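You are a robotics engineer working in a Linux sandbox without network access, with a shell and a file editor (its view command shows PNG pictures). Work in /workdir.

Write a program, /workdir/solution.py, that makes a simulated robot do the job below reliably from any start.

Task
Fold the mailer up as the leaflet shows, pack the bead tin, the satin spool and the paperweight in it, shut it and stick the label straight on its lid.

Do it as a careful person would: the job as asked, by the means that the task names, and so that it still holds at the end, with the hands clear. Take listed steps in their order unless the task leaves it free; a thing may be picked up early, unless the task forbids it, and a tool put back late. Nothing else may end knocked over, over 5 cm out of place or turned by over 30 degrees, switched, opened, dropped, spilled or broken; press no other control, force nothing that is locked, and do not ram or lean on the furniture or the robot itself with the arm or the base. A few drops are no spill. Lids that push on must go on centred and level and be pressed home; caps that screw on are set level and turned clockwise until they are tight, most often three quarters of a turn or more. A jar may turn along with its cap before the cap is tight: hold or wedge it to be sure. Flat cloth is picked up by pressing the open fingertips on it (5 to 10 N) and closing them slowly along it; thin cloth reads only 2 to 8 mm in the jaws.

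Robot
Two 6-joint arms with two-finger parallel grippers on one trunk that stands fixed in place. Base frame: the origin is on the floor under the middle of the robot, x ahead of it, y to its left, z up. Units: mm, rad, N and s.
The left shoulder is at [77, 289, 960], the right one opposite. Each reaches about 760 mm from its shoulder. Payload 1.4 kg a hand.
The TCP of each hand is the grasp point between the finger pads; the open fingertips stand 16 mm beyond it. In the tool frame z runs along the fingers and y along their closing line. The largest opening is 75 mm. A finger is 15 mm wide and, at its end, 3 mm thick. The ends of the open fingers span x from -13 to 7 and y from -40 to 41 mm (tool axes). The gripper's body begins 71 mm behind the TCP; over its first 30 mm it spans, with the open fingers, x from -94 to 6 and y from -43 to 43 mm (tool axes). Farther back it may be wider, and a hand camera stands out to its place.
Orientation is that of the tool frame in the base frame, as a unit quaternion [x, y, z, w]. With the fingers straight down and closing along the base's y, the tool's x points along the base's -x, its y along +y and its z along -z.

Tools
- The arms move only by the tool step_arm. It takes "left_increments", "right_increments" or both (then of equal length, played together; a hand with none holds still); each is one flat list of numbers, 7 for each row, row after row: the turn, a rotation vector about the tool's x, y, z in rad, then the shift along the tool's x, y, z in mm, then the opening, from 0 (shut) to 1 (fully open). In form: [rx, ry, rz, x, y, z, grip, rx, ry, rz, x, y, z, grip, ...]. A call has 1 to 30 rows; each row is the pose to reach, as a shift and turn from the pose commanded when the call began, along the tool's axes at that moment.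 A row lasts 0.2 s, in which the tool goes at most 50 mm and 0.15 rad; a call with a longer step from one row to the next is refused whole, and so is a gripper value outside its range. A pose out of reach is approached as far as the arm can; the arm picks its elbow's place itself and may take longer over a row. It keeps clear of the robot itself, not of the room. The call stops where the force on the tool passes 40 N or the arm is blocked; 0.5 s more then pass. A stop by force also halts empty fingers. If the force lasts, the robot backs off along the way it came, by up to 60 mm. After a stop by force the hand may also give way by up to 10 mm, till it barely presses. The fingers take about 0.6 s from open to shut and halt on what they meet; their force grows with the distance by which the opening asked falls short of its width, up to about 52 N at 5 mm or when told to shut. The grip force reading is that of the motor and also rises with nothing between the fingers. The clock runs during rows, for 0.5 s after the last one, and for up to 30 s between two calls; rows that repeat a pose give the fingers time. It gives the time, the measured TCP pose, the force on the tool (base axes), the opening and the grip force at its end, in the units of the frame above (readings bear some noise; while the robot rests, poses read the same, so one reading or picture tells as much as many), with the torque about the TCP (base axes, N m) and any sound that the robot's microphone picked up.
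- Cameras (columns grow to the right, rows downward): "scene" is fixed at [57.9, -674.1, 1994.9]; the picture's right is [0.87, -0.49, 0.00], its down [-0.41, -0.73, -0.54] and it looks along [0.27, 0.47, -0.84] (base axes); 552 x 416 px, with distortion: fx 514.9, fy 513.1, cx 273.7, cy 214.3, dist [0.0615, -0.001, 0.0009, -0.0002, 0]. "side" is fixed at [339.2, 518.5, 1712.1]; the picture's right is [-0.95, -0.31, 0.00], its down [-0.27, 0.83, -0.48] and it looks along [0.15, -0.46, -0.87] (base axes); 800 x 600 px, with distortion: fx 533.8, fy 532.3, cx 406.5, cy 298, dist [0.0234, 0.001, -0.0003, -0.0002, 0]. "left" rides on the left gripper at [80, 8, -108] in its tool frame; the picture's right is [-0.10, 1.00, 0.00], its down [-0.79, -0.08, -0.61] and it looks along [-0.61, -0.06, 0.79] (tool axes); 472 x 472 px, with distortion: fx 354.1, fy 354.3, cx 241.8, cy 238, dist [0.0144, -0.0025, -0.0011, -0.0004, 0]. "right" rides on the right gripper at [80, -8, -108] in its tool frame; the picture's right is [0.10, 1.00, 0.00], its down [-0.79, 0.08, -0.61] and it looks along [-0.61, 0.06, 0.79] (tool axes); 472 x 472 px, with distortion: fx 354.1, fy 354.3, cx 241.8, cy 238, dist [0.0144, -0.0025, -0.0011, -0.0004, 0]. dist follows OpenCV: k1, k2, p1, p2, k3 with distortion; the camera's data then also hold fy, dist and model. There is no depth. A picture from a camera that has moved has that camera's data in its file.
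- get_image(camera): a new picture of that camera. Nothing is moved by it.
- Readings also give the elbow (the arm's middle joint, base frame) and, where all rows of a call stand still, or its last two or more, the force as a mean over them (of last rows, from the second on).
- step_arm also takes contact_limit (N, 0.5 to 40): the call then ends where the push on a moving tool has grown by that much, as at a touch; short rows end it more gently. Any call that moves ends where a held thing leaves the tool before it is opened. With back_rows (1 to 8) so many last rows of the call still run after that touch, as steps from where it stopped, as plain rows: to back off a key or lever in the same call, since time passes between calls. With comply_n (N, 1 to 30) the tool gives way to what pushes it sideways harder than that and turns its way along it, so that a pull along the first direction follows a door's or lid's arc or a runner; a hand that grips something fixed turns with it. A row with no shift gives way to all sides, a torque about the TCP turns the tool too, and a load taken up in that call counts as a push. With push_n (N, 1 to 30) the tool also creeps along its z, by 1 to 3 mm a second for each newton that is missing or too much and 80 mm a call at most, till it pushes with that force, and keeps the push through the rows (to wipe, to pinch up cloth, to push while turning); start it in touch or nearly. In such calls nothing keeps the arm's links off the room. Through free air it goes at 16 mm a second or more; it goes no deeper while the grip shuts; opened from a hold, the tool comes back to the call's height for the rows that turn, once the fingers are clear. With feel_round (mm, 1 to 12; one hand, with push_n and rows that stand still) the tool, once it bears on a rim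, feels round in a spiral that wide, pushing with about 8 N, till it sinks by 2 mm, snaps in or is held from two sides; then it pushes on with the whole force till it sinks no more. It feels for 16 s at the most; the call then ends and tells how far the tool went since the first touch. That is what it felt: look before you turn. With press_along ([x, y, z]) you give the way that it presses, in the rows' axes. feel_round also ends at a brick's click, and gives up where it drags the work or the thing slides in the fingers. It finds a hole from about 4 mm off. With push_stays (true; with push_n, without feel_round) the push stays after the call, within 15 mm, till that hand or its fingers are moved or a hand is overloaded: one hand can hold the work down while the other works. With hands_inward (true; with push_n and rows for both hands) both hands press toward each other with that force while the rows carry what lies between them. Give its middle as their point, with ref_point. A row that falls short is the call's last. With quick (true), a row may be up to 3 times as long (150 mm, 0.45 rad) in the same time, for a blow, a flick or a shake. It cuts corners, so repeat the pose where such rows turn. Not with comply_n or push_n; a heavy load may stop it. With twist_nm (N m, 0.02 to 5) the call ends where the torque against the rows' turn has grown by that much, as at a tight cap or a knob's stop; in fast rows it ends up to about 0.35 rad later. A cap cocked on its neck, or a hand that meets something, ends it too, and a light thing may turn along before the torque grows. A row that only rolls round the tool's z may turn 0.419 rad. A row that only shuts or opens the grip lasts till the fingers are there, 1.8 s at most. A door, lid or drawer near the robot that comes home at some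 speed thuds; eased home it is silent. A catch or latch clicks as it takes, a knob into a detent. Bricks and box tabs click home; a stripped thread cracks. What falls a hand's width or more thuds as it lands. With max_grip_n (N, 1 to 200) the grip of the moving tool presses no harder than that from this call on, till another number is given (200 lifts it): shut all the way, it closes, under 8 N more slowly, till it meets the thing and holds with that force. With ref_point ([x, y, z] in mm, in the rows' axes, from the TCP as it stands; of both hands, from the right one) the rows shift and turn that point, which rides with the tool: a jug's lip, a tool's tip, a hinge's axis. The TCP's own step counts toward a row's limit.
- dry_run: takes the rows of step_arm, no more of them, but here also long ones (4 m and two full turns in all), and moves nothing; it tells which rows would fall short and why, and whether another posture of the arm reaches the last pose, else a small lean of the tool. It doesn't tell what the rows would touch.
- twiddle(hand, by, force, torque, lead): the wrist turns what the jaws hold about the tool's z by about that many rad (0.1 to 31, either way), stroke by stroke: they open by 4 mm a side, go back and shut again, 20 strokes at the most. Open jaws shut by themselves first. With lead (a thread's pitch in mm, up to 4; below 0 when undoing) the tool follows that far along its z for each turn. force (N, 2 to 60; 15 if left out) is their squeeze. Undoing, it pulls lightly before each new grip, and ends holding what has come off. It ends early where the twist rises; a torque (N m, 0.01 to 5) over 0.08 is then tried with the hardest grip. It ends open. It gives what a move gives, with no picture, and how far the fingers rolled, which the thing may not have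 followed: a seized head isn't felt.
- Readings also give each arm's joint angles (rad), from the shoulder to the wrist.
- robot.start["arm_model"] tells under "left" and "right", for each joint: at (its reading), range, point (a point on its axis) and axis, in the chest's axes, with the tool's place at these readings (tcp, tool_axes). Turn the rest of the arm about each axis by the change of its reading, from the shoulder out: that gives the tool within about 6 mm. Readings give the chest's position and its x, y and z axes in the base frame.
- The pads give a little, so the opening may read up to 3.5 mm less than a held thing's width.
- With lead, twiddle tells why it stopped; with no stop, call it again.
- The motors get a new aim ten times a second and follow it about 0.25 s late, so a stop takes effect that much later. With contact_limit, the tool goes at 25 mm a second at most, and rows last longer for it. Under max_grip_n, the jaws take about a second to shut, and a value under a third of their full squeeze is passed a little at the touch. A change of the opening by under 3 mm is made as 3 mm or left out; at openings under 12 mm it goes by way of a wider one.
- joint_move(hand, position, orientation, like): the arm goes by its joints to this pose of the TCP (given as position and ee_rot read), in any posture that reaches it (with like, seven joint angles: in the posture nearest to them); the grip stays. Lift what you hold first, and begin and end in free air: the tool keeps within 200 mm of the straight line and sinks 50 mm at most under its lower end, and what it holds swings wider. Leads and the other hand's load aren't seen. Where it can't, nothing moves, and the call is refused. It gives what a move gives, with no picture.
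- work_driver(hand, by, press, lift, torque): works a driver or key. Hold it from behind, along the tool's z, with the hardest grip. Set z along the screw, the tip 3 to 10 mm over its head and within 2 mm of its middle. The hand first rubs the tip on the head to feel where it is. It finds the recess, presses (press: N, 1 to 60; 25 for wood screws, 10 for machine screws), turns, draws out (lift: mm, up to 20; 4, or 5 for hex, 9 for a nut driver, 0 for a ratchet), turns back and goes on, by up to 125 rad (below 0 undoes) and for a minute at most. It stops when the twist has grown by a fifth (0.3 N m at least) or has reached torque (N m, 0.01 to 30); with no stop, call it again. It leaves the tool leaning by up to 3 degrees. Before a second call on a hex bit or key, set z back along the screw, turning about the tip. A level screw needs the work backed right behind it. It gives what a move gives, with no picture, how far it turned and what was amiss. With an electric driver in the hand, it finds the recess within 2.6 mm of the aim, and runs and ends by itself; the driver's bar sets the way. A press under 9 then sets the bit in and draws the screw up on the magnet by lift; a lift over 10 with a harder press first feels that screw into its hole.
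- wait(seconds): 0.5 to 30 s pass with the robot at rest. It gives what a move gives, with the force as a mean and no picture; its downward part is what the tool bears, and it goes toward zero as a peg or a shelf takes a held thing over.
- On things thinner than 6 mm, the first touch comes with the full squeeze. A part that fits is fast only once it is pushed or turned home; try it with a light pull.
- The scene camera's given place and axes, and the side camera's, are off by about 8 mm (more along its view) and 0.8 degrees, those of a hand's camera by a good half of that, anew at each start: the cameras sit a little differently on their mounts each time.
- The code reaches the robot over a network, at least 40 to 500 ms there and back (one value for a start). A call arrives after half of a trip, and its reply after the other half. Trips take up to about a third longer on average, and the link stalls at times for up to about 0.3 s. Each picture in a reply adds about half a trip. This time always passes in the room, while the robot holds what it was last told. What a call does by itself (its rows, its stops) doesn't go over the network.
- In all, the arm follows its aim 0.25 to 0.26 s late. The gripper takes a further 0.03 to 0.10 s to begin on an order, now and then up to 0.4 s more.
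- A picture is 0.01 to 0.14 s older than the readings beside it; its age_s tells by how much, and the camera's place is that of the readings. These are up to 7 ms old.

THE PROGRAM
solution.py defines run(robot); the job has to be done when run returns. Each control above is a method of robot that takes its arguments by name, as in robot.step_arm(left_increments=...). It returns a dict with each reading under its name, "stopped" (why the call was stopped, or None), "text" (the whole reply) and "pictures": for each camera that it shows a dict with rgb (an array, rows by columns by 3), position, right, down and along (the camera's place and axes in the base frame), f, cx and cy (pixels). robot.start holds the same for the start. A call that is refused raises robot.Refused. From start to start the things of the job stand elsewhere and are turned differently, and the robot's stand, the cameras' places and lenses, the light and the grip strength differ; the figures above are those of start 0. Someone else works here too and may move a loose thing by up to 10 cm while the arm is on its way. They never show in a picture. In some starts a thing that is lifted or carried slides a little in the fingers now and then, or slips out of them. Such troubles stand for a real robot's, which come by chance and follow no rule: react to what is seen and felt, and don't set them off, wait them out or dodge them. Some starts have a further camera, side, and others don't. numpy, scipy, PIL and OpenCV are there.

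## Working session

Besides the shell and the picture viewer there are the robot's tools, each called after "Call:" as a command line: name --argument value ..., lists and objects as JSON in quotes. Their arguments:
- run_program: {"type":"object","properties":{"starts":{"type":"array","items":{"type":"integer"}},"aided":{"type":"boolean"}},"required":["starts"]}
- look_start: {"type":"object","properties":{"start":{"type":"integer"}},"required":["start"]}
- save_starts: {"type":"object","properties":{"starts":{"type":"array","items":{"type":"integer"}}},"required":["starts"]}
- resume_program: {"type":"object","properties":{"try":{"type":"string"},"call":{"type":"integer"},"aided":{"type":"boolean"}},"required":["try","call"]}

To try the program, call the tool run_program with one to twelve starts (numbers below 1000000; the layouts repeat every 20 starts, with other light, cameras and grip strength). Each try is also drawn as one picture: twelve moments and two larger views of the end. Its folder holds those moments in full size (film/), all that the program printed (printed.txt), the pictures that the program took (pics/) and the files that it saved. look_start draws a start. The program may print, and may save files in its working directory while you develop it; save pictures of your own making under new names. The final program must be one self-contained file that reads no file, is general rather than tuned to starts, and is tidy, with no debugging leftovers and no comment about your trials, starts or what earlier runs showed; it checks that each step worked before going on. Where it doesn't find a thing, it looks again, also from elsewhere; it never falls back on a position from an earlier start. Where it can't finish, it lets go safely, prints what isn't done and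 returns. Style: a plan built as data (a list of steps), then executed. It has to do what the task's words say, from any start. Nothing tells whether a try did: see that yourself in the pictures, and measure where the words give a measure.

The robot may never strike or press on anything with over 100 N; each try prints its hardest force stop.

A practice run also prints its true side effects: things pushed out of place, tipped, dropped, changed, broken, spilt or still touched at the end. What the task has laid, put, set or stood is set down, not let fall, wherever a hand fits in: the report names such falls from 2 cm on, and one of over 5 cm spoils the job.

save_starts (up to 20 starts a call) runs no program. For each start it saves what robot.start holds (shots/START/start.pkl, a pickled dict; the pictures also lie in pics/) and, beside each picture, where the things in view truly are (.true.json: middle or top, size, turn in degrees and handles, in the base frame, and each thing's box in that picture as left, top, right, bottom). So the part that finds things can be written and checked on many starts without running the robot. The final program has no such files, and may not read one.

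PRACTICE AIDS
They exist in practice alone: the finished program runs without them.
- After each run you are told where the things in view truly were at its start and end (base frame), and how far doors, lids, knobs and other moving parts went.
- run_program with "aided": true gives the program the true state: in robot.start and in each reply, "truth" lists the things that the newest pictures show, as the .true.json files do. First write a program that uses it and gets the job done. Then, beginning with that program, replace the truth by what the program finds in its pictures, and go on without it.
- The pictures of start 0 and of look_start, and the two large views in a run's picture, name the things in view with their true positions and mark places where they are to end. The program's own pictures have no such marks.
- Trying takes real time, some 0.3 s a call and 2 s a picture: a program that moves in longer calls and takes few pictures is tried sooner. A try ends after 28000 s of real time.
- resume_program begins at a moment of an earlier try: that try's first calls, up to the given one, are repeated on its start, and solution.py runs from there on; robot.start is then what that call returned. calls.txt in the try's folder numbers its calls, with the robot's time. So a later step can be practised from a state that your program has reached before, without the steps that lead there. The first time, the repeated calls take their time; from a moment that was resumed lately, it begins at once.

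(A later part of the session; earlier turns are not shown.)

```bash
cd /workdir; cat src/10_geom.py src/15_cam.py src/20_arm.py
```

```text
"""Fold the mailer, pack it, shut it and label it.

Units are mm, degrees (for card and hand angles) and rad (for joints). The flat blank serves as the target by which
both arms and all cameras are calibrated; from then on poses are those of the true fingertips.
"""
import copy
import re
from collections import Counter, namedtuple
from functools import cache, partial
from itertools import product

import cv2
import numpy as np
from scipy.ndimage import map_coordinates
from scipy.optimize import least_squares
from scipy.spatial.distance import cdist
from scipy.spatial.transform import Rotation, Slerp

TABLE = 740.0                       # height of the table's top
X, Y, Z = np.eye(3)


class Failed(Exception):
    """A step did not do what it should."""


class Unfinished(Exception):
    """The job cannot be taken further."""


class Slipped(Failed):
    """What the fingers held has left them."""


# ---------------------------------------------------------------- geometry

def vec(*v):
    return np.array(v, float)


def unit(v):
    return v / (np.linalg.norm(v, axis=-1, keepdims=True) + 1e-12)


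def turn(axis, degrees):
    return exp_rot(np.radians(degrees) * unit(np.asarray(axis, float)))


def exp_rot(v):
    return cv2.Rodrigues(np.array(v, float))[0]


def log_rot(R):
    return Rotation.from_matrix(R).as_rotvec()


def sind(a):
    return np.sin(np.radians(a))


def cosd(a):
    return np.cos(np.radians(a))


def wrap(degrees, period=360.0):
    return (degrees + period / 2) % period - period / 2


class Pose:
    """A rigid placement: pose(points) maps points out of it, a * b chains two."""

    def __init__(self, p=(0, 0, 0), R=np.eye(3)):
        self.p, self.R = np.array(p, float), np.array(R, float)

    def __call__(self, points):
        return np.asarray(points, float) @ self.R.T + self.p

    def __mul__(self, other):
        return Pose(self(other.p), self.R @ other.R)

    def inv(self):
        return Pose(-self.R.T @ self.p, self.R.T)

    def shifted(self, d):
        return Pose(self.p + d, self.R)

    def towards(self, other, t):
        return Pose(self.p + (other.p - self.p) * t, self.R @ exp_rot(log_rot(self.R.T @ other.R) * t))

    @property
    def yaw(self):
        return np.degrees(np.arctan2(self.R[1, 0], self.R[0, 0]))


def flat(x, y, yaw, z=TABLE):
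    return Pose((x, y, z), turn(Z, yaw))


def hinge(point, axis, degrees):
    R = turn(axis, degrees)
    return Pose(point - R @ point, R)


def hand(yaw=0.0, lean=0.0, towards=0.0):
    """Fingers down and turned by yaw (at 0 the camera looks along x), then leant so that they point to a bearing."""
    return turn(turn(Z, towards) @ -Y, lean) @ turn(Z, yaw) @ np.diag([-1.0, 1.0, -1.0])


# ---------------------------------------------------------------- cameras

CELL = 4.0                          # of maps of the table


def level_grid(z):
    return np.stack(np.meshgrid(60 + CELL * np.arange(215), -650 + CELL * np.arange(350), [z], indexing="ij"), -1)[:, :, 0]


class Camera:
    """One picture with its lens and place."""

    def __init__(self, data):
        axes = np.array([data["right"], data["down"], data["along"]], float).T
        self.pose = Pose(data["position"], Rotation.from_matrix(axes).as_matrix())
        self.focal, self.centre = vec(data["f"], data.get("fy", data["f"])), vec(data["cx"], data["cy"])
        self.dist = np.array(data.get("dist", np.zeros(5)), float)
        self.rgb = np.ascontiguousarray(data["rgb"])
        logs = np.log(self.rgb.astype(np.float32) + 4)
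        self.tint = np.dstack([logs[..., 0] - logs[..., 1], logs[..., 2] - logs[..., 1], logs[..., 1]])    # red, blue, light
        self.pink = self.tint[..., 0] + self.tint[..., 1]
        dark = cv2.morphologyEx((self.rgb.max(axis=2) < 70).astype(np.uint8), cv2.MORPH_OPEN, np.ones((5, 5)))
        self.lit = 1 - cv2.dilate(dark, np.ones((5, 5)))
        self.free = self.lit                # where the robot does not stand in the picture, as far as is known

    def at(self, pose):
        other = copy.copy(self)
        other.pose = pose
        return other

    def pixels(self, local):
        """Pixels of points given in the camera's own axes."""
        x, y = (local[..., i] / np.maximum(local[..., 2], 1.0) for i in (0, 1))
        r2 = np.minimum(x * x + y * y, 3.0)
        k1, k2, p1, p2, _ = self.dist
        radial = 1 + k1 * r2 + k2 * r2 * r2
        return np.stack([x * radial + 2 * p1 * x * y + p2 * (r2 + 2 * x * x),
                         y * radial + 2 * p2 * x * y + p1 * (r2 + 2 * y * y)], axis=-1) * self.focal + self.centre

    def project(self, points):
        return self.pixels((np.asarray(points, float) - self.pose.p) @ self.pose.R)

    def on_level(self, pixels, z):
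        """Where the pixels' rays meet a level plane."""
        K = np.array([[self.focal[0], 0, self.centre[0]], [0, self.focal[1], self.centre[1]], [0, 0, 1]])
        xy = cv2.undistortPoints(np.asarray(pixels, float).reshape(-1, 1, 2), K, self.dist).reshape(-1, 2)
        rays = np.c_[xy, np.ones(len(xy))] @ self.pose.R.T
        return self.pose.p + rays * (z - self.pose.p[2]) / rays[:, 2:]

    def sample(self, image, points, outside=0):
        """The image's values at a grid of points in space."""
        uv = self.project(points).astype(np.float32)
        return cv2.remap(image, uv[..., 0], uv[..., 1], cv2.INTER_LINEAR, borderValue=outside)

    def balance(self, wood):
        """Take tints from that of the bare table. Where the sun has clipped the red, the blue alone tells pink from wood."""
        self.tint, self.pink = self.tint - wood, self.pink - wood[0] - wood[1]
        clipped = (self.rgb[..., 0] > 240) & (self.rgb[..., 1] < 248)
        self.pink[clipped] = np.maximum(self.pink, 1.7 * self.tint[..., 1])[clipped]

    def wood(self, y):
        """The tint of the bare table, from what the picture shows of it round a strip along x."""
        grid = level_grid(TABLE)[55:130, max(0, int(y) + 330) // 4:(int(y) + 970) // 4]
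        tints = self.sample(self.tint, grid)[self.sample(self.free & self.lit, grid) > 0]
        if len(tints) < 400:
            return None
        pink, warm = tints[:, 0] + tints[:, 1], tints[:, 0] - tints[:, 1]
        coloured = warm > np.percentile(warm, 85) - 0.17
        return np.median(tints[coloured & (pink < np.percentile(pink[coloured], 15) + 0.2)], axis=0)

    def steps(self, image, points, along, outward, reach, shade=None):
        """Seek the step down in an image, or any step in a second one, across each projected edge point: (height, pixel, normal)."""
        uv = self.project(points)
        tangent = unit(self.project(points + 0.5 * along) - uv)
        normal = np.c_[-tangent[:, 1], tangent[:, 0]]
        normal *= np.sign(((self.project(points + outward) - uv) * normal).sum(axis=1))[:, None]
        t = np.arange(-reach - 1.5, reach + 1.6, 0.5)
        grid = (uv[:, None] + t[:, None] * normal[:, None])[..., ::-1].transpose(2, 0, 1)
        value, hidden = map_coordinates(image, grid, order=1), map_coordinates(self.free, grid, order=0) == 0
        step = value[:, :-6] - value[:, 6:]
        if shade is not None:
            light = map_coordinates(shade, grid, order=1)
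            step = (step + 0.6 * np.abs(light[:, :-6] - light[:, 6:])) * (value[:, :-6] > 0.2)
        step, t = np.where(hidden[:, :-6] | hidden[:, 6:], 0, step), t[3:-3]
        best = np.argmax(step * (1 - 0.3 * np.abs(t) / reach), axis=1)
        peak = step[np.arange(len(best)), best]
        weight = np.clip(step - 0.6 * peak[:, None], 0, None) * (np.abs(t - t[best, None]) < 3)
        offset = (weight * t).sum(axis=1) / (weight.sum(axis=1) + 1e-9)
        return peak, uv + offset[:, None] * normal, normal


# ---------------------------------------------------------------- arms

TIP = vec(0, 0, 16)                 # the fingertips, from the TCP
PAD = vec(0, 0, -11)                # where the pads bear, from the fingertips
OPENING = 75.0
PINS = 60.0, 32.0                   # the openings of a hand that holds the mailer down
STICTION = vec(2, 6, 4, 4, 4, 4) / 1000       # how far each joint stays behind its aim
STIFFNESS = vec(75, 75, 72, 15.5, 11, 10) * 1000    # of the motors, in N mm a rad
FLEX = vec(2, 0.8, 2.2, 5, 9, 10) / 1e6             # of the links, which the readings don't show, in rad a N mm
BACKLASH = vec(2, 1, 0, 0, 0.3, 0.3) / 1000   # how far each link stays behind its motor
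# What is calibrated, as (expected value, spread): joint zeros; turn and shift of the camera's mount; turn and shift of
# the arm's foot; give of the joints under the arm's weight.
ARM_PRIOR = np.array([(0, .03)] * 3 + [(0, .07)] * 3 + [(0, .005)] * 3 + [(0, 3.5)] * 3 + [(0, .01), (-.015, .015), (0, .03)]
                     + [(0, 20)] * 3 + [(.006, .005), (.025, .012), (.13, .05), (.22, .08)]).T


class Press:
    """A force that the hand is to exert at a point given from the fingertips, in the hand's axes."""

    def __init__(self, force=(0, 0, 0), at=(0, 0, 0), torque=(0, 0, 0)):
        self.force, self.at, self.torque = np.array([force, at, torque], float)

    def wrench(self, pose):
        return np.r_[self.force, np.cross(pose.R @ self.at, self.force) + self.torque]


class Key:
    """One moment of a stroke: the fingertips' pose and opening, what they press with, the panels' angles then, and
    by how many degrees the touch is aslant to the way that the panel goes."""

    def __init__(self, pose, opening, press=Press(), angles=None, slant=0.0):
        self.pose, self.opening, self.press, self.angles, self.slant = pose, opening, press, angles, slant
        self.holds = False          # whether the fingertip must be found to hold an edge here
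        self.pinch = False          # whether the fingers are to shut here
        self.firm = False           # whether the fingertips must have got here before they go on
        self.peak = False           # whether the stroke has done its work here

    def shifted(self, d):
        return Key(self.pose.shifted(d), self.opening, angles=self.angles)

    def aimed(self, off):
        return Key(self.pose.shifted(off), self.opening, self.press, self.angles)

    def backed(self, distance):
        return self.shifted(-distance * self.pose.R[:, 2])


class Arm:
    """Kinematics of one arm, as its motors read them and as they truly are."""

    def __init__(self, start, name):
        model = start["arm_model"][name]
        chest = Pose(start["chest position"], np.array(start["chest axes"]).T)
        self.name, self.side = name, 1 if name == "left" else -1
        self.joints = [i for i, a in enumerate(model["axis"]) if np.any(a)]
        self.zero, self.limits = np.array(model["at"])[self.joints], np.array(model["range"])[self.joints]
        self.points = chest(model["point"])[self.joints]
        self.axes = unit(np.array(model["axis"])[self.joints] @ chest.R.T)
        self.cross = np.array([np.cross(np.eye(3), a) for a in self.axes])
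        self.tool = chest * Pose(model["tcp"], Rotation.from_matrix(np.array(model["tool_axes"]).T).as_matrix())
        self.mount = self.tool.inv() * Camera(start["pictures"][name]).pose
        self.errors = ARM_PRIOR[0].copy()
        self.q = self.zero.copy()           # as last read
        self.aim = self.zero.copy()         # where the joints should be
        self.sent = self.tool               # the pose last commanded
        self.drift = np.zeros(6)            # which way each joint last went, -1 to 1
        self.grip = 1.0
        self.astray = False                 # whether a stop has left the commanded pose in doubt
        self.load = 0.0                     # the radius of what the fingers carry
        self.wrench = np.zeros(6)           # the force and torque that the hand is told to exert

    def chain(self, q):
        """TCP place and axes, joint places and joint axes, for any array of joint readings."""
        R, t = np.eye(3), np.zeros(3)
        points, axes = np.empty(q.shape + (3,)), np.empty(q.shape + (3,))
        d = (q - self.zero)[..., None, None]
        turns = np.eye(3) + np.sin(d) * self.cross + (1 - np.cos(d)) * (self.cross @ self.cross)
        for j in range(6):
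            points[..., j, :], axes[..., j, :] = R @ self.points[j] + t, R @ self.axes[j]
            R = R @ turns[..., j, :, :]
            t = points[..., j, :] - R @ self.points[j]
        return R @ self.tool.p + t, R @ self.tool.R, points, axes

    def true_chain(self, q, drift=0.0, errors=None):
        """The same for the true arm, with the fingertips' place for the TCP's."""
        e = self.errors if errors is None else errors
        p, R, points, axes = self.chain(q)
        load = np.zeros(q.shape)
        for centre, last, mass in ((points[..., 2, :], 2, 1.5), (points[..., 3, :], 3, 1.2), (p - R @ vec(44, 0, 110), 5, 1)):
            arm = centre[..., None, :] - points[..., :last, :]
            load[..., :last] += mass * (arm[..., 0] * axes[..., :last, 1] - arm[..., 1] * axes[..., :last, 0]) / 1000
        p, R, points, axes = self.chain(q + e[:6] + load * np.r_[0, e[18:22], 0] - drift * BACKLASH)
        foot, about = exp_rot(e[12:15]), vec(380, 100, TABLE)
        shift = about - foot @ about + e[15:18]
        return (p + R @ TIP) @ foot.T + shift, foot @ R, points @ foot.T + shift, axes @ foot.T

    def true_mount(self, errors=None):
        """The camera, from the fingertips."""
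        e = self.errors if errors is None else errors
        return Pose(self.mount.p + e[9:12] - TIP, exp_rot(e[6:9]) @ self.mount.R)

    def torques(self, q, wrench):
        tip, _, points, axes = self.true_chain(q)
        return (np.cross(axes, tip[..., None, :] - points) * wrench[..., None, :3] + axes * wrench[..., None, 3:]).sum(axis=-1)

    def give(self, q, wrench):
        """How far the joints' aims must lead for the hand to exert this."""
        return self.torques(q, wrench) * (1 / STIFFNESS + FLEX)

    @property
    def pose(self):
        return Pose(*self.true_chain(self.q - FLEX * self.torques(self.q, self.wrench), self.drift)[:2])

    @property
    def felt(self):
        """The force that the fingertips exert, from how far the joints are behind their aims."""
        torques = (self.aim + self.give(self.aim, self.wrench) - self.q) * STIFFNESS
        levers = self.torques(self.q, np.eye(6)[:3]).T
        weights = 1 / (STICTION * STIFFNESS + 0.1 * np.abs(torques))
        return np.linalg.lstsq(levers * weights[:, None], torques * weights, rcond=None)[0]

    @property
    def goal(self):
        return Pose(*self.true_chain(self.aim)[:2])

    def solve(self, poses, q=None):
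        """Joint readings that bring the fingertips to these poses, and how far each is from the joints' ends."""
        p, R = np.array([a.p for a in poses]), np.array([a.R for a in poses])
        q = np.broadcast_to(self.aim if q is None else q, (len(poses), 6)).copy()
        size, busy = np.full(len(q), np.inf), np.arange(len(q))
        for _ in range(40):
            at, axes_at, points, axes = self.true_chain(q[busy])
            miss = np.c_[(p[busy] - at) / 200, log_rot(R[busy] @ axes_at.swapaxes(1, 2))]
            before, size[busy] = size[busy], np.linalg.norm(miss, axis=1)
            J = np.concatenate([np.cross(axes, at[:, None] - points) / 200, axes], axis=2)
            damping = (1e-4 + 0.05 * size[busy])[:, None, None] * np.eye(6)
            step = np.linalg.solve(J @ J.swapaxes(1, 2) + damping, J @ miss[..., None])[..., 0]
            q[busy] += step / np.maximum(1, np.abs(step).max(axis=1, keepdims=True) / 0.4)
            busy = busy[(size[busy] > 2e-4) & (size[busy] < 0.97 * before)]
            if not len(busy):
                break
        room = np.minimum(q - self.limits[:, 0], self.limits[:, 1] - q)
        room[:, 2] = np.minimum(room[:, 2], q[:, 2] - 0.3)
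        return q, np.where(size < 2e-3, room.min(axis=1), -1.0)

    def posture(self, poses):
        """Solve from the arm's usual posture, turned towards each pose."""
        d = np.array([a.p for a in poses]) - self.points[0]
        q = np.tile(vec(0, 0.7, 1.4, 0.9, 1.57, 0), (len(poses), 1))
        q[:, 0] = np.arctan2(d[:, 1], d[:, 0]) * self.axes[0, 2]
        return self.solve(poses, q)

    def line(self, *stops, step=30.0, swing=7.0):
        """Rows along straight lines. A stop is a pose, or else an opening in mm or a Press for the poses after it."""
        poses, grips, wrenches, last, grip, wrench, press = [], [], [], self.goal, self.grip, self.wrench, None
        for stop in stops:
            if isinstance(stop, Press):
                press = stop
            elif not isinstance(stop, Pose):
                grip = min(1.0, stop / OPENING)
            else:
                after = wrench if press is None else press.wrench(stop)
                angle = np.degrees(np.linalg.norm(log_rot(last.R.T @ stop.R)))
                n = int(np.ceil(max(np.linalg.norm(stop.p - last.p) / step, angle / swing, np.abs(after - wrench)[:3].max() / 4, 1e-3)))
                poses += [last.towards(stop, (i + 1) / n) for i in range(n)]
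                grips += [grip] * n
                wrenches += list(np.linspace(wrench, after, n + 1)[1:])
                last, wrench = stop, after
        q, room = self.posture(poses)
        if room.min() < 0.03:
            raise Failed(f"the {self.name} hand cannot reach {poses[room.argmin()].p.round()}")
        return list(zip(q, grips, wrenches))

    def sweep(self, pose, opening=None):
        """Rows that turn the joints evenly to a pose."""
        (q,), (room,) = self.posture([pose])
        if room < 0.03:
            raise Failed(f"the {self.name} hand cannot reach {pose.p.round()}")
        return self.sweep_joints(q, opening=opening)

    def sweep_joints(self, *stops, opening=None, pace=0.075):
        """Rows that turn the joints evenly through these readings, easing off and in. The opening changes on the way."""
        grip, path = self.grip if opening is None else min(1.0, opening / OPENING), np.array([self.aim, *stops])
        gone = np.r_[0, np.cumsum((np.abs(np.diff(path, axis=0)) * vec(1, 1, 1, 0.8, 0.8, 0.7)).max(axis=1) + 1e-6)]
        t = np.linspace(0, 1, 4 + int(gone[-1] / pace))[1:]
        way = np.transpose([np.interp(t * t * (3 - 2 * t) * gone[-1], gone, j) for j in path.T])
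        return [(q, grip if share > 0.45 else self.grip, np.zeros(6)) for q, share in zip(way, t)]

    def commands(self, rows):
        """The TCP poses to send for these rows: ahead of their aims by what the joints stick and give."""
        out, aim, drift, last = [], self.aim, self.drift, self.sent
        for q, grip, wrench in rows:
            drift = np.clip(drift + (q - aim) / 0.002, -1, 1)
            pose = Pose(*self.chain(q + drift * STICTION + self.give(q, wrench))[:2])
            n = int(max(np.linalg.norm(pose.p - last.p) / 48, np.linalg.norm(log_rot(last.R.T @ pose.R)) / 0.145)) + 1
            out += [(last.towards(pose, (i + 1) / n), grip, q, drift, wrench) for i in range(n)]
            aim, last = q, pose
        return out


class Machine:
    """The robot: plays rows on both arms and keeps their state."""

    def __init__(self, robot):
        self.robot, self.reply = robot, robot.start
        self.left, self.right = self.arms = [Arm(robot.start, name) for name in ("left", "right")]
        self.read(robot.start)

    def read(self, reply):
        self.reply = reply
        for arm in self.arms:
            tcp = Pose(reply[arm.name + "_position"], Rotation.from_quat(reply[arm.name + "_ee_rot"]).as_matrix())
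            arm.q = np.array(reply[arm.name + "_joint angles"])[arm.joints]
            p, R, points, axes = arm.chain(arm.q)
            J = np.c_[np.cross(axes, p - points) / 0.1, axes / 0.001].T
            miss = np.r_[(tcp.p - p) / 0.1, log_rot(tcp.R @ R.T) / 0.001]
            arm.q += np.linalg.solve(J.T @ J + np.eye(6) / 0.001 ** 2, J.T @ miss)
            arm.tcp, arm.opening = tcp, reply[arm.name + "_opening"]
            arm.force = np.array(reply[arm.name + "_contact_force"])

    def play(self, rows, **options):
        """Play {arm: rows} together; the shorter list waits at its end. Tells what was heard."""
        plans = {arm: arm.commands(r) for arm, r in rows.items()}
        count, heard = max(map(len, plans.values())), ""
        for first in range(0, count, 30):
            args = {}
            for arm, plan in plans.items():
                part = (plan + plan[-1:] * count)[first:min(count, first + 30)]
                steps = [(arm.sent.inv() * pose, grip) for pose, grip, *_ in part]
                args[arm.name + "_increments"] = [float(v) for s, grip in steps for v in (*log_rot(s.R), *s.p, grip)]
                arm.sent, arm.grip, arm.aim, arm.drift, arm.wrench = part[-1]
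            self.read(self.robot.step_arm(**args, **options))
            short = re.search(r"out of reach.*?row (\d+)", self.reply["text"])
            heard += str(self.reply["text"].partition("heard:")[2].split("\n")[0])
            if self.reply["stopped"] or short:
                for arm, plan in plans.items():
                    arm.sent, arm.aim, arm.wrench, arm.astray = arm.tcp, arm.q.copy(), np.zeros(6), True
                    if not self.reply["stopped"]:
                        arm.sent, arm.grip, arm.aim, arm.drift, arm.wrench = plan[min(len(plan) - 1, max(0, first + int(short[1]) - 2))]
                if "held thing left" in str(self.reply["stopped"]):
                    raise Slipped(self.reply["stopped"])
                raise Failed(f"the arm stopped short: {self.reply['stopped'] or 'out of reach'}")
        return heard

    def move(self, arm, *stops, step=30.0, swing=7.0, **options):
        return self.play({arm: arm.line(*stops, step=step, swing=swing)}, **options)

    def settle(self):
        """Wait till the arms, in free air, have stopped swinging."""
        for arm in self.arms:
            if arm.astray:
                self.read(self.robot.joint_move(hand=arm.name, position=arm.sent.p.tolist(), like=list(self.reply[arm.name + "_joint angles"]),
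                                                orientation=Rotation.from_matrix(arm.sent.R).as_quat().tolist()))
                arm.astray = False; LOG('  resync', arm.tcp.p - arm.sent.p, arm.pose.p - arm.goal.p)
        for _ in range(5):
            before = np.array([arm.q for arm in self.arms])
            self.read(self.robot.wait(seconds=0.6))
            if np.abs(before - [arm.q for arm in self.arms]).max() < 0.0015:
                break

    def picture(self, name):
        return Camera(self.robot.get_image(camera=name)["pictures"][name])
```

```bash
cd /workdir; cat src/30_blank.py src/32_model.py
```

```text
# ---------------------------------------------------------------- the mailer
# Its frame: the origin is under the middle of the floor, x points to the lid, y to the left.

CARD = 2.2
HALF_X, HALF_Y, WALL, LID = 54.0, 88.3, 63.0, 104.5
EAR_Y, WING_Y, ROLL = 84.7, 76.5, 6.7
# Cut edges of the left half of the flat blank, with the card on their right.
CUTS = [[(-106.6, 0), (-108, 5.4), (-112, 9.4), (-117.4, 10.8), (-117.4, 86)],
        [(-115, 89), (-114, 108.6), (-99.1, 135.1), (-61, 135.1)], [(-55.8, 137), (-55.8, 151)],
        [(-51.6, 160), (-48.6, 219.4), (-41, 219.4)], [(-15, 219.4), (15, 219.4)], [(41, 219.4), (48.6, 219.4), (51.6, 160)],
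        [(55.8, 151), (55.8, 137)], [(61, 135.1), (99.1, 135.1), (114, 108.6), (115, 92)],
        [(122.2, 92), (129.4, 103), (138.7, 113), (162.8, 131), (196.1, 131), (214.9, 78.2)],
        [(226, 72.8), (265, 72.5), (278.5, 58), (278.5, 0)]]
SLOTS = [[(x, 79.9), (x + 21.1, 79.9), (x + 21.1, 83.5), (x, 83.5), (x, 79.9)] for x in (17.7, -38.8)]


def edge_points(lines, spacing=3.0):
    """Points on the top face along these cuts and their mirror images, with the cuts' directions and outward normals."""
    points, along = [], []
    for line in lines:
        for a, b in zip(np.array(line), np.array(line)[1:]):
            n = max(1, int(np.linalg.norm(b - a) / spacing))
            points += [(*(a + (b - a) * (i + 1) / (n + 1)), CARD) for i in range(n)]
            along += [(*unit(b - a), 0)] * n
    return [np.vstack([v, v * vec(1, -1, 1)]) for v in (np.array(points), np.array(along), np.cross(Z, along))]


FLAT_EDGES = edge_points(CUTS + SLOTS)


def flat_edges(camera, blank, reach):
    """The flat blank's edges that a picture shows: points in the blank's frame, pixels and normals."""
    points, along, outward = FLAT_EDGES
    heights, pixels, normals = camera.steps(camera.pink, blank(points), along @ blank.R.T, outward @ blank.R.T, reach)
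    return [values[heights > 0.2] for values in (points, pixels, normals)]


def place_camera(camera, blank, seeds, reaches, spread=(0.04, 8.0)):
    """Move a camera till the flat blank's outline fits its picture: (share of the edges that fit, camera, edges)."""
    def moved(v):
        return camera.at(camera.pose * Pose(v[3:] * spread[1], exp_rot(v[:3] * spread[0])))

    fits = []
    for v in seeds:
        for reach in reaches:
            points, pixels, normals = flat_edges(moved(v), blank, reach)
            fit = least_squares(lambda v: np.r_[((moved(v).project(blank(points)) - pixels) * normals).sum(axis=1),
                                                v * min(1, reach / 12)], v, loss="cauchy", f_scale=reach / 5, max_nfev=6)
            v = fit.x
        good = np.abs(fit.fun[:-6]) < 1.2
        in_view = np.sum(moved(v).sample(camera.free, blank(FLAT_EDGES[0])[None]) > 0)
        fits.append((good.sum() / max(in_view, 120), moved(v), (points[good], pixels[good], normals[good])))
        if fits[-1][0] > 0.85:
            break
    return max(fits, key=lambda fit: fit[0])


# ---------------------------------------------------------------- calibration

FINGER_ENDS = np.array([(6, -39, -1.0), (6, 39, -1.0)])      # the open fingers' corners that a hand's camera sees


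def finger_ends(cameras, mount):
    """The pixels of the open fingers' ends, from what stays dark in all of a hand's pictures."""
    grey = np.percentile([c.rgb.max(axis=2) / np.median(c.rgb[:150].max(axis=2)) for c in cameras], 65, axis=0)
    ends = []
    for u0, v0 in cameras[0].at(mount).project(FINGER_ENDS).round().astype(int):
        window = grey[v0 - 45:v0 + 50, u0 - 40:u0 + 40]
        dark, light = np.percentile(window, 4), np.median(window[:6])
        _, labels, stats, _ = cv2.connectedComponentsWithStats((window < (dark + light) / 2).astype(np.uint8))
        finger = max(set(labels[-1]) - {0}, key=lambda i: stats[i, 4])
        top = stats[finger, 1]
        u = int(round(np.nonzero(labels[top:top + 4] == finger)[1].mean()))
        end = window[top - 4:top + 5, u - 8:u + 9]
        cover = np.clip((np.median(end[:2]) - end) / (np.median(end[:2]) - end[-1].min()), 0, 1)
        cover[cover < 0.15] = 0
        ends.append((u0 - 40 + u + (cover[:8] * np.arange(-8, 9)).sum() / cover[:8].sum(),
                     v0 - 45 + top + 4.5 - cover[:, 7:10].mean(axis=1).sum()))
    return np.array(ends)


def fit_arm(arm, views, blank, ends=None):
    """Set the arm's errors so that its views of the blank, and of its own fingers, fit. Gives the misfit in pixels."""
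    q, drift = np.array([v[0] for v in views]), np.array([v[1] for v in views])

    def misfit(u):
        errors = ARM_PRIOR[0] + u * ARM_PRIOR[1]
        mount, out = arm.true_mount(errors), [u]
        for p, R, (_, _, camera, (points, pixels, normals)) in zip(*arm.true_chain(q, drift, errors)[:2], views):
            out.append(((camera.at(Pose(p, R) * mount).project(blank(points[::3])) - pixels[::3]) * normals[::3]).sum(axis=1) / 3)
        if ends is not None:
            out.append((views[0][2].at(mount).project(FINGER_ENDS) - ends).ravel() / 0.15)
        return np.concatenate(out)

    fit = least_squares(misfit, (arm.errors - ARM_PRIOR[0]) / ARM_PRIOR[1], max_nfev=10)
    arm.errors = ARM_PRIOR[0] + fit.x * ARM_PRIOR[1]
    return 3 * np.sqrt(np.mean(fit.fun[len(arm.errors):] ** 2))


def panel_table():
    """Each panel, parents first: (parent, the middle of its crease, the bearing it lies out along, its outline)."""
    def both(*half):
        return [*half, *[(x, -y) for x, y in half[::-1]]]

    panels = {"floor": (None, (0, 0), 0, both((-HALF_X, HALF_Y), (HALF_X, HALF_Y))),
              "front wall": ("floor", (-HALF_X, 0), 180, both((-117.4, 86), (-HALF_X, 86))),
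              "back wall": ("floor", (HALF_X, 0), 0, both((HALF_X, 86), (117, 86))),
              "lid": ("back wall", (117, 0), 0, both((117, 77.5), (221.5, 77.5))),
              "tuck": ("lid", (221.5, 0), 0, both((221.5, 72.7), (265, 72.5), (278.5, 58)))}
    ear = [(56.5, EAR_Y), (115, EAR_Y), (114, 108.6), (99.1, 135.1), (57, 135.1)]
    wing = [(118, WING_Y), (122.2, 92), (129.4, 103), (138.7, 113), (162.8, 131), (196.1, 131), (215.5, WING_Y)]
    for side, s in (("left", 1), ("right", -1)):
        for name, parent, (x, y), outline in (
                ("front ear", "front wall", (-85.5, EAR_Y), [(-x, y) for x, y in ear]),
                ("back ear", "back wall", (85.5, EAR_Y), ear),
                ("outer wall", "floor", (0, HALF_Y), [(-55.8, HALF_Y), (-55.8, 151.3), (55.8, 151.3), (55.8, HALF_Y)]),
                ("wall top", side + " outer wall", (0, 151.3), [(-53, 151.3), (-52, 158), (52, 158), (53, 151.3)]),
                ("inner wall", side + " wall top", (0, 158), [(-51.6, 158), (-48.6, 219.4), (48.6, 219.4), (51.6, 158)]),
                ("lid wing", "lid", (170, WING_Y), wing)):
            panels[f"{side} {name}"] = (parent, (x, s * y), s * 90, [(x, s * y) for x, y in outline])
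    return panels


PANELS = panel_table()
HINGES = list(PANELS)[1:]
CORNERS = {name: np.c_[outline, np.full(len(outline), CARD / 2)] for name, (*_, outline) in PANELS.items()}
# Each crease's frame in the flat blank: x runs out along the panel, y along the crease.
CREASES = {name: flat(*middle, bearing, CARD / 2) for name, (_, middle, bearing, _) in PANELS.items()}
SIDES = {"left": 1, "right": -1}
LID_PANELS = ["lid", "tuck", "front wall", "left lid wing", "right lid wing"]
COVER = [(117, 76), (265, 73), (278.5, 58), (278.5, -58), (265, -73), (117, -76)]     # the lid with its flap unfolded


def strength(name):
    """The moment at which a crease yields, in N mm."""
    outline = CREASES[name].inv()(CORNERS[name])
    return 1.3 * np.ptp(outline[outline[:, 0] < 3, 1])


def rest_after(peak):
    """Card springs back: where a crease rests after it has been folded this far."""
    return 0.575 * (peak - 10)


def peak_for(rest):
    return 10 + rest / 0.575


def panel_poses(box, angles):
    """For each panel, the pose that takes the flat blank's points to where that panel has them. The floor's own angle is
    that by which the lid's weight has tipped it."""
    poses = {"floor": box * hinge(HALF_X * X, Y, angles["floor"])}
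    for name in HINGES:
        poses[name] = poses[PANELS[name][0]] * hinge(CREASES[name].p, -CREASES[name].R[:, 1], angles[name])
    return poses


# ---------------------------------------------------------------- keeping clear

class Slab:
    """A convex outline with a thickness, as something to keep clear of."""

    def __init__(self, pose, outline, low, high):
        corners = np.array(outline, float)
        normals = unit((np.roll(corners, -1, axis=0) - corners) @ np.array([[0, -1.0], [1, 0]]))
        self.normals = normals * np.sign(((corners - corners.mean(axis=0)) * normals).sum(axis=1))[:, None]
        self.pose, self.offsets, self.low, self.high = pose, (corners * self.normals).sum(axis=1), low, high

    def distance(self, points):
        p = self.pose.R.T @ points.reshape(-1, 3).T - (self.pose.p @ self.pose.R)[:, None]
        across, up = (self.normals @ p[:2] - self.offsets[:, None]).max(axis=0), np.maximum(self.low - p[2], p[2] - self.high)
        return (np.sqrt(np.maximum(across, 0) ** 2 + np.maximum(up, 0) ** 2) + np.minimum(np.maximum(across, up), 0)).reshape(points.shape[:-1])


def block(pose, half_x, half_y, height):
    return Slab(pose, [(half_x, half_y), (half_x, -half_y), (-half_x, -half_y), (-half_x, half_y)], -50, height)


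PLINTH = block(flat(-22, 0, 0), 200, 430, 128)      # the robot's own stand
TRUNK = block(flat(-60, 0, 0), 200, 400, 330)


HANDS = np.array([hand(yaw, lean, towards * 360 / count) for yaw in np.arange(-135, 136, 22.5)
                  for lean, count in ((0, 1), (17, 8), (34, 12), (50, 16), (66, 16)) for towards in range(count)])


STOOP = turn(Y, -18)                # leans a hand so that its body is over its fingertips


@cache
def hand_balls(side):
    """Balls that fill a shut hand, from its fingertips: x, y, z, radius, and the share of the opening they move by."""
    balls = [(x, s * r, z, r, s / 2) for z, r, n in ((-13, 3.3, 3), (-23, 4.7, 3), (-35, 6.5, 3), (-49, 9, 3), (-63, 12, 3))
             for x in np.linspace(0.75 * z - 6 + r, 6 - r, n) for s in (-1, 1)]
    balls += [(x, s * 32, -85, 11, s / 8) for x in (-83, -55, -28, -1) for s in (-1, 0, 1)]
    balls += [(-44, 0, z, 30, 0) for z in (-120, -150)] + [(88, side * 8, -131, 21, 0), (55, side * 5, -118, 14, 0), (20, 0, -110, 16, 0)]
    return np.array(balls)


FINGER_BALLS = 30                                   # how many of them belong to the fingers
COARSE = np.r_[0, 1, 4, 5, 12, 13, 16, 17, 24:62]   # those that matter to the other arm


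def arm_balls(arm, rows, sent=False):
    """Centres (row, ball, 3) and radii of the balls that fill a hand and its arm: as they are, or as commanded."""
    q = np.array([row[0] for row in rows])
    tip, R, joints, axes = arm.true_chain(q)
    if sent:
        tip, R, joints, axes = arm.chain(q + arm.give(q, np.array([row[2] for row in rows])))
        tip = tip + R @ TIP
    balls, openings = hand_balls(arm.side), OPENING * np.array([row[1] for row in rows])
    local = balls[:, :3] + openings[:, None, None] * balls[:, 4:] * Y
    wrist = tip - R @ vec(44, 0, 182)
    links = [tip - R @ vec(0, 0, 5 if arm.load else 100), wrist, joints[:, 4], joints[:, 4] + 0.8 * (joints[:, 4] - wrist), (wrist + joints[:, 3]) / 2]
    links += [joints[:, a] + t * (joints[:, a - 1] - joints[:, a]) for a in (3, 2) for t in (0, 0.2, 0.4, 0.6, 0.8)]
    centres = np.concatenate([tip[:, None] + local @ R.swapaxes(1, 2), np.stack(links, axis=1)], axis=1)
    return centres, np.r_[balls[:, 3], arm.load, 32, 32, 42, 34, np.full(10, 40.0)]


def gap(mine, theirs):
    """For each row of one set of balls, the least gap to any row of another. Balls that add nothing are left out."""
    (centres, radii), (others, sizes) = [(c[:, COARSE], r[COARSE]) for c, r in (mine, theirs)]
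    others = np.c_[others.reshape(-1, 3), np.tile(sizes, len(others))]
    others = others[np.unique((others / 9).round(), axis=0, return_index=True)[1]]
    gaps = (cdist(centres.reshape(-1, 3), others[:, :3]) - others[:, 3]).min(axis=1)
    return (gaps.reshape(centres.shape[:2]) - radii).min(axis=1)


def finger_edges(opening, side):
    """Points along the edges of one finger, from the middle between the fingertips, and the edges' directions."""
    s = np.r_[np.arange(0, 30, 0.75), np.arange(30, 68, 2)]
    edges = np.array([np.c_[x, side * (opening / 2 + y), -s] for x in (6 + 0 * s, -6 - 0.75 * s) for y in (0 * s, 2.7 + 0.28 * s)])
    return np.stack([edges, unit(np.gradient(edges, axis=1))]).reshape(2, -1, 3)
```

```bash
cd /workdir; cat src/34_find.py src/36_see.py src/40_job.py
```

```text
# ---------------------------------------------------------------- finding things

BOARD, ITEM, FEEDER = 9.0, 18.0, 75.0       # heights
ROUND = [(cosd(a), sind(a)) for a in range(0, 360, 15)]
ITEMS = {"paperweight": 24 * np.array([(1, 1), (1, -1), (-1, -1), (-1, 1)]), "satin spool": 25 * np.array(ROUND), "bead tin": 24 * np.array(ROUND)}
LABEL = np.array([(45, 30), (45, -30), (-45, -30), (-45, 30)])
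# How like each thing a pixel is, from -1 to 1 once clipped, by how much redder, bluer and lighter it is than the table.
LOOKS = {"mailer": lambda red, blue, light: (red + blue - 0.26) / 0.12,
         "table": lambda red, blue, light: (light + 0.5) / 0.2,
         "leaflet": lambda red, blue, light: np.minimum(blue - 0.1, 0.1 - red) / 0.06,
         "feeder": lambda red, blue, light: np.minimum(-light - 0.7, blue) / 0.2,
         "label": lambda red, blue, light: np.minimum((light + 0.45) / 0.2, (blue - 0.1) / 0.05),
         "bead tin": lambda red, blue, light: (-red - 0.42) / 0.2,
         "satin spool": lambda red, blue, light: (-blue - 0.36) / 0.2,
         "paperweight": lambda red, blue, light: (blue - 0.54) / 0.15}


def likeness(camera, name):
    return np.clip(LOOKS[name](*camera.tint.transpose(2, 0, 1)), -1, 1)


def hide_robot(camera, arms):
    """Mark where the arms stand in a picture."""
    camera.free = np.ones_like(camera.lit)
    for arm in arms:
        pose = arm.pose
        body = [(x, y, z) for x in (-94, 8) for y in (-62, 62) for z in (-84, -100)]
        own = np.linalg.norm((pose * arm.true_mount()).p - camera.pose.p) < 30
        for part in [finger_edges(arm.opening, side)[0] for side in (-1, 1)] + [body] if own else []:
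            hull = cv2.convexHull(np.int32(camera.project(pose(part))))
            cv2.fillPoly(camera.free, [hull], 0)
            cv2.polylines(camera.free, [hull], True, 0, 14)
        centres, radii = arm_balls(arm, [(arm.q, arm.grip)])
        for centre, radius in zip(camera.pose.inv()(centres[0]), radii + 14) if not own else []:
            if centre[2] > 100:
                cv2.circle(camera.free, camera.pixels(centre).astype(int).tolist(), int(camera.focal[0] * radius / centre[2]), 0, -1)
    camera.free[[0, -1]] = camera.free[:, [0, -1]] = 0


def spot(cameras, name, z, outline, yaws, rim, allowed):
    """Slide an outline over a map of what the pictures show at a height: (how well it fits at best, its pose there)."""
    grid = level_grid(z)
    seen = np.array([camera.sample(camera.free, grid) for camera in cameras], np.float32)
    evidence = (seen * [camera.sample(likeness(camera, name), grid) for camera in cameras]).sum(axis=0) / (seen.sum(axis=0) + 0.3)
    half, best = int((np.linalg.norm(outline, axis=1).max() + rim) / CELL), (-np.inf,)
    for yaw in yaws:
        shape, corners = np.zeros((2 * half + 1,) * 2, np.float32), np.int32((outline @ turn(Z, yaw)[:2, :2].T / CELL + half)[:, ::-1].round())
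        cv2.polylines(shape, [corners], False, -1, int(2 * rim / CELL))
        cv2.fillPoly(shape, [corners], 1)
        shape = np.where(shape > 0, 1 / np.sum(shape > 0), shape / np.sum(shape < 0)).astype(np.float32)
        score = cv2.filter2D(evidence, -1, shape, borderType=cv2.BORDER_CONSTANT) / 2
        score[~allowed(grid)] = -1
        i, j = np.unravel_index(score.argmax(), score.shape)
        best = max(best, (score[i, j], *grid[i, j, :2], yaw))
    return best[0], flat(*best[1:], z)


def closed(outline):
    return np.vstack([outline, outline[:1]])


def fit_solid(camera, name, outline, height, pose):
    """Move an upright prism, given by its top, till its rim fits a picture: (the share of the rim that fits, its pose)."""
    image, corners = likeness(camera, name), np.array([(x, y, z) for z in (0, -height) for x, y in outline])
    for reach in (16, 10, 6, 4):
        hull = corners[cv2.convexHull(np.float32(camera.project(pose(corners))), returnPoints=False)[:, 0]]
        sides = [(a, b) for a, b in zip(hull, np.roll(hull, -1, axis=0)) if np.linalg.norm(b - a) > 1]
        points, along = np.swapaxes([(a + (b - a) * t, unit(b - a)) for a, b in sides
                                     for t in np.linspace(0, 1, 3 + int(np.linalg.norm(b - a) / 4))[1:-1]], 0, 1)
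        heights, pixels, normals = camera.steps(image, pose(points), along @ pose.R.T, (points + Z * height / 2) @ pose.R.T, reach)
        fit = least_squares(lambda v: np.r_[((camera.project((pose * flat(*v, 0))(points)) - pixels) * normals).sum(axis=1)[heights > 0.2], v / 10],
                            np.zeros(3), loss="cauchy", f_scale=reach / 5)
        pose = pose * flat(*fit.x, 0)
    return np.sum(np.abs(fit.fun[:-3]) < 2.5) / len(points), pose


def find_solid(camera, name, outline, height, near, yaws):
    """Where a picture shows a thing, within a hand's width of where it is thought to be."""
    rough = spot([camera], name, near.p[2], closed(outline), yaws, 12, lambda grid: np.linalg.norm(grid - near.p, axis=2) < 130)[1]
    share, pose = fit_solid(camera, name, outline, height, rough)
    LOG('  solid', name, round(share, 2), pose.p, round(pose.yaw, 1), solid_error(name, pose))
    if share < 0.5:
        raise Failed(f"the {name} is not to be seen where it should be")
    return pose


# ---------------------------------------------------------------- seeing how the mailer lies

FACES = {name: Slab(Pose(), outline, -99, 99) for name, (*_, outline) in PANELS.items()}


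def rim_of(name):
    """Points round a panel, their directions and outward normals, and for each the crease that it lies on, if any."""
    corners = CORNERS[name]
    points, along = np.swapaxes([(a + (b - a) * t, unit(b - a)) for a, b in zip(corners, np.roll(corners, -1, axis=0))
                                 for t in np.linspace(0, 1, 2 + int(np.linalg.norm(b - a) / 7))[1:-1]], 0, 1)
    outward = np.cross(along, Z)
    outward *= np.sign(((points - corners.mean(axis=0)) * outward).sum(axis=1))[:, None]
    creases = np.full(len(points), "floor", object)
    for other, (parent, *_) in PANELS.items():
        if parent == name or other == PANELS[name][0]:
            creases[FACES[other].distance(points + 2.5 * outward) < 0] = other if parent == name else name
    return points, along, outward, creases


RIMS = {name: rim_of(name) for name in PANELS}


def borne_by(name):
    """A panel and those that hang on it."""
    return [name] + [panel for child in PANELS if PANELS[child][0] == name for panel in borne_by(child)]


class Sight:
    """What one picture says of the mailer."""

    def __init__(self, camera, backdrop):
        self.camera = copy.copy(camera)
        self.camera.free = camera.free & cv2.dilate(camera.lit, np.ones((5, 5)))
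        self.pink = cv2.GaussianBlur(camera.pink, (0, 0), 0.7)
        self.light = cv2.GaussianBlur(camera.tint[..., 2], (0, 0), 1.0)
        self.card = np.clip((self.pink - 0.26) / 0.12, -1, np.where(backdrop, 0, 1)).astype(np.float32) * self.camera.free

    def overlap(self, corners):
        """How much card, less how much else, these panels cover in the picture."""
        mask = np.zeros(self.card.shape, np.uint8)
        for outline in np.split(np.int32(4 * self.camera.project(np.vstack(corners))), np.cumsum([len(c) for c in corners])[:-1]):
            cv2.fillConvexPoly(mask, outline, 1, shift=2)
        return cv2.mean(self.card, mask)[0] * cv2.countNonZero(mask)

    def edges(self, poses, angles, names, reach):
        """Seek the rims of these panels where they are in view: (panels, points in them, strengths, pixels, normals)."""
        eyes, parts = {name: pose.inv()(self.camera.pose.p) for name, pose in poses.items()}, []
        for name in names:
            points, along, outward, creases = RIMS[name]
            keep = [crease == "floor" or abs(angles[crease]) > 30 for crease in creases]
            points = points[keep] + np.sign(eyes[name][2]) * CARD / 2 * Z
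            parts.append((np.full(len(points), list(PANELS).index(name)), points, poses[name](points),
                          along[keep] @ poses[name].R.T, outward[keep] @ poses[name].R.T))
        panels, local, points, along, outward = map(np.concatenate, zip(*parts))
        shown = self.camera.sample(self.camera.free, points[None])[0] > 0 if len(points) else np.zeros(0, bool)
        for name, pose in poses.items():
            inside, eye = pose.inv()(points - 3 * outward) - CARD / 2 * Z, eyes[name] - CARD / 2 * Z
            share = inside[:, 2] / (inside[:, 2] - eye[2] + 1e-9)
            shown &= (share <= 0) | (share >= 1) | (FACES[name].distance(inside + share[:, None] * (eye - inside)) > 0)
        return (panels[shown], local[shown], *self.camera.steps(self.pink, points[shown], along[shown], outward[shown], reach, self.light))


def agreement(sights, box, angles, names=(), reach=3):
    """How well the pictures agree with a state of the mailer: by what it covers, and by the rims of the named panels."""
    poses = panel_poses(box, angles)
    corners = [poses[name](CORNERS[name]) for name in PANELS]
    score = sum(sight.overlap(corners) for sight in sights) / 25 - 3 * max(0, TABLE - 4 - np.vstack(corners)[:, 2].min())
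    return score + sum(np.sum(np.minimum(sight.edges(poses, angles, names, reach)[2] / 0.3, 1) - 0.4) for sight in sights if names)


def seek_place(sights, box, angles, stride):
    """Slide the mailer, in ever shorter steps, to where it covers most card."""
    best = agreement(sights, box, angles), box
    while stride > 3:
        moves = [best[1] * flat(*(stride * way * vec(1, 1, 0.4)), 0) for way in np.vstack([np.eye(3), -np.eye(3)])]
        better = max(((agreement(sights, move, angles), move) for move in moves), key=lambda b: b[0])
        best, stride = (better, stride) if better[0] > best[0] + 3 else (best, stride / 2)
    return best[1]


def swings(name, angles):
    """The ways in which a crease can have come to rest, together with those that go with it."""
    side = name.split()[0]
    if "outer" in name:
        return [{name: a, side + " wall top": b / 2, side + " inner wall": b / 2}
                for a, b in [*product((0, 15), range(0, 121, 10)), *product(range(30, 71, 10), range(70, 141, 14)), (90, 180)]]
    if name == "back wall":
        return [{name: a, "floor": 0} for a in range(0, 116, 3)] + [{name: a, "floor": a} for a in range(9, 46, 3)]
    if "top" in name or "inner" in name or "ear" in name and angles[side + " outer wall"] > 30:
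        return []
    return [{name: a} for a in range(-35, 116, 3 if name == "lid" else 5)]


def seek_angles(sights, box, angles, names, margin):
    """Swing each of these creases through its range. It stays as it is unless the pictures agree better by a margin."""
    for name in (name for name in HINGES if name in names and swings(name, angles)):
        options = [{**angles, **change} for change in [{}, *swings(name, angles)]]
        scores = [agreement(sights, box, option, borne_by(name)) + margin * (i == 0) for i, option in enumerate(options)]
        angles = options[np.argmax(scores)]
    return angles


def refine(sights, box, angles):
    """Fit the mailer's place, its angles and each camera's aim to the rims that are found near where they should be."""
    cameras = [sight.camera for sight in sights]
    spreads = np.r_[10, 10, 5, np.full(len(HINGES), 4.0), np.full(2 * len(sights), 0.003)]

    def state(u):
        v = u * spreads
        aims = [camera.at(camera.pose * Pose(R=exp_rot((*aim, 0)))) for camera, aim in zip(cameras, v[3 + len(HINGES):].reshape(-1, 2))]
        return box * flat(*v[:3], 0), {**angles, **{name: angles[name] + d for name, d in zip(HINGES, v[3:])}}, aims

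    def misfit(u):
        place, bends, aims = state(u)
        poses = panel_poses(place, bends).values()
        p, R = np.array([pose.p for pose in poses]), np.array([pose.R for pose in poses])
        return np.concatenate([(((aim.project(p[i] + (R[i] @ points[..., None])[..., 0]) - pixels) * normals).sum(axis=1))
                               for aim, (i, points, _, pixels, normals) in zip(aims, found)])

    u = np.zeros(len(spreads))
    for reach in (8, 6, 4, 3, 3):
        place, bends, _ = state(u)
        found = [sight.edges(panel_poses(place, bends), bends, PANELS, reach) for sight in sights]
        strengths, miss = np.concatenate([f[2] for f in found]), misfit(u)
        J, step = np.transpose([misfit(u + 0.01 * e) - miss for e in np.eye(len(u))]) / 0.01, np.zeros(len(u))
        for _ in range(6):
            weights = np.clip(strengths / 0.2 - 0.4, 0, 1) / (1 + ((miss + J @ step) / (reach / 4)) ** 2) / 6
            step = -np.linalg.solve(J.T * weights @ J + np.eye(len(u)), J.T * weights @ miss + u)
        u += step
        for sight, aim in zip(sights, state(u)[2]):
            sight.camera = aim
    return state(u)[:2]


# ---------------------------------------------------------------- the job

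class Job(Machine):
    """What is known of the things, and the steps that are done to them."""

    def __init__(self, robot):
        super().__init__(robot)
        self.box = None             # the mailer's pose
        self.angles = dict.fromkeys(PANELS, 0.0)
        self.stirred = set()        # the panels that have been worked on since the last look
        self.edge = None            # the table's near edge
        self.things = {}            # what else stands on the table, as something to keep clear of
        self.items = {}             # the poses of the tops of the things to pack, and of the label
        self.fixed = {}             # the fixed cameras' true places
        self.woods = {}             # how each camera shows the bare table
        self.rests = {}
        self.holder, self.down = None, 0    # the hand that pins the mailer, and how hard
        self.done = set()           # what has been done that no look can tell
        self.tries = Counter()
```

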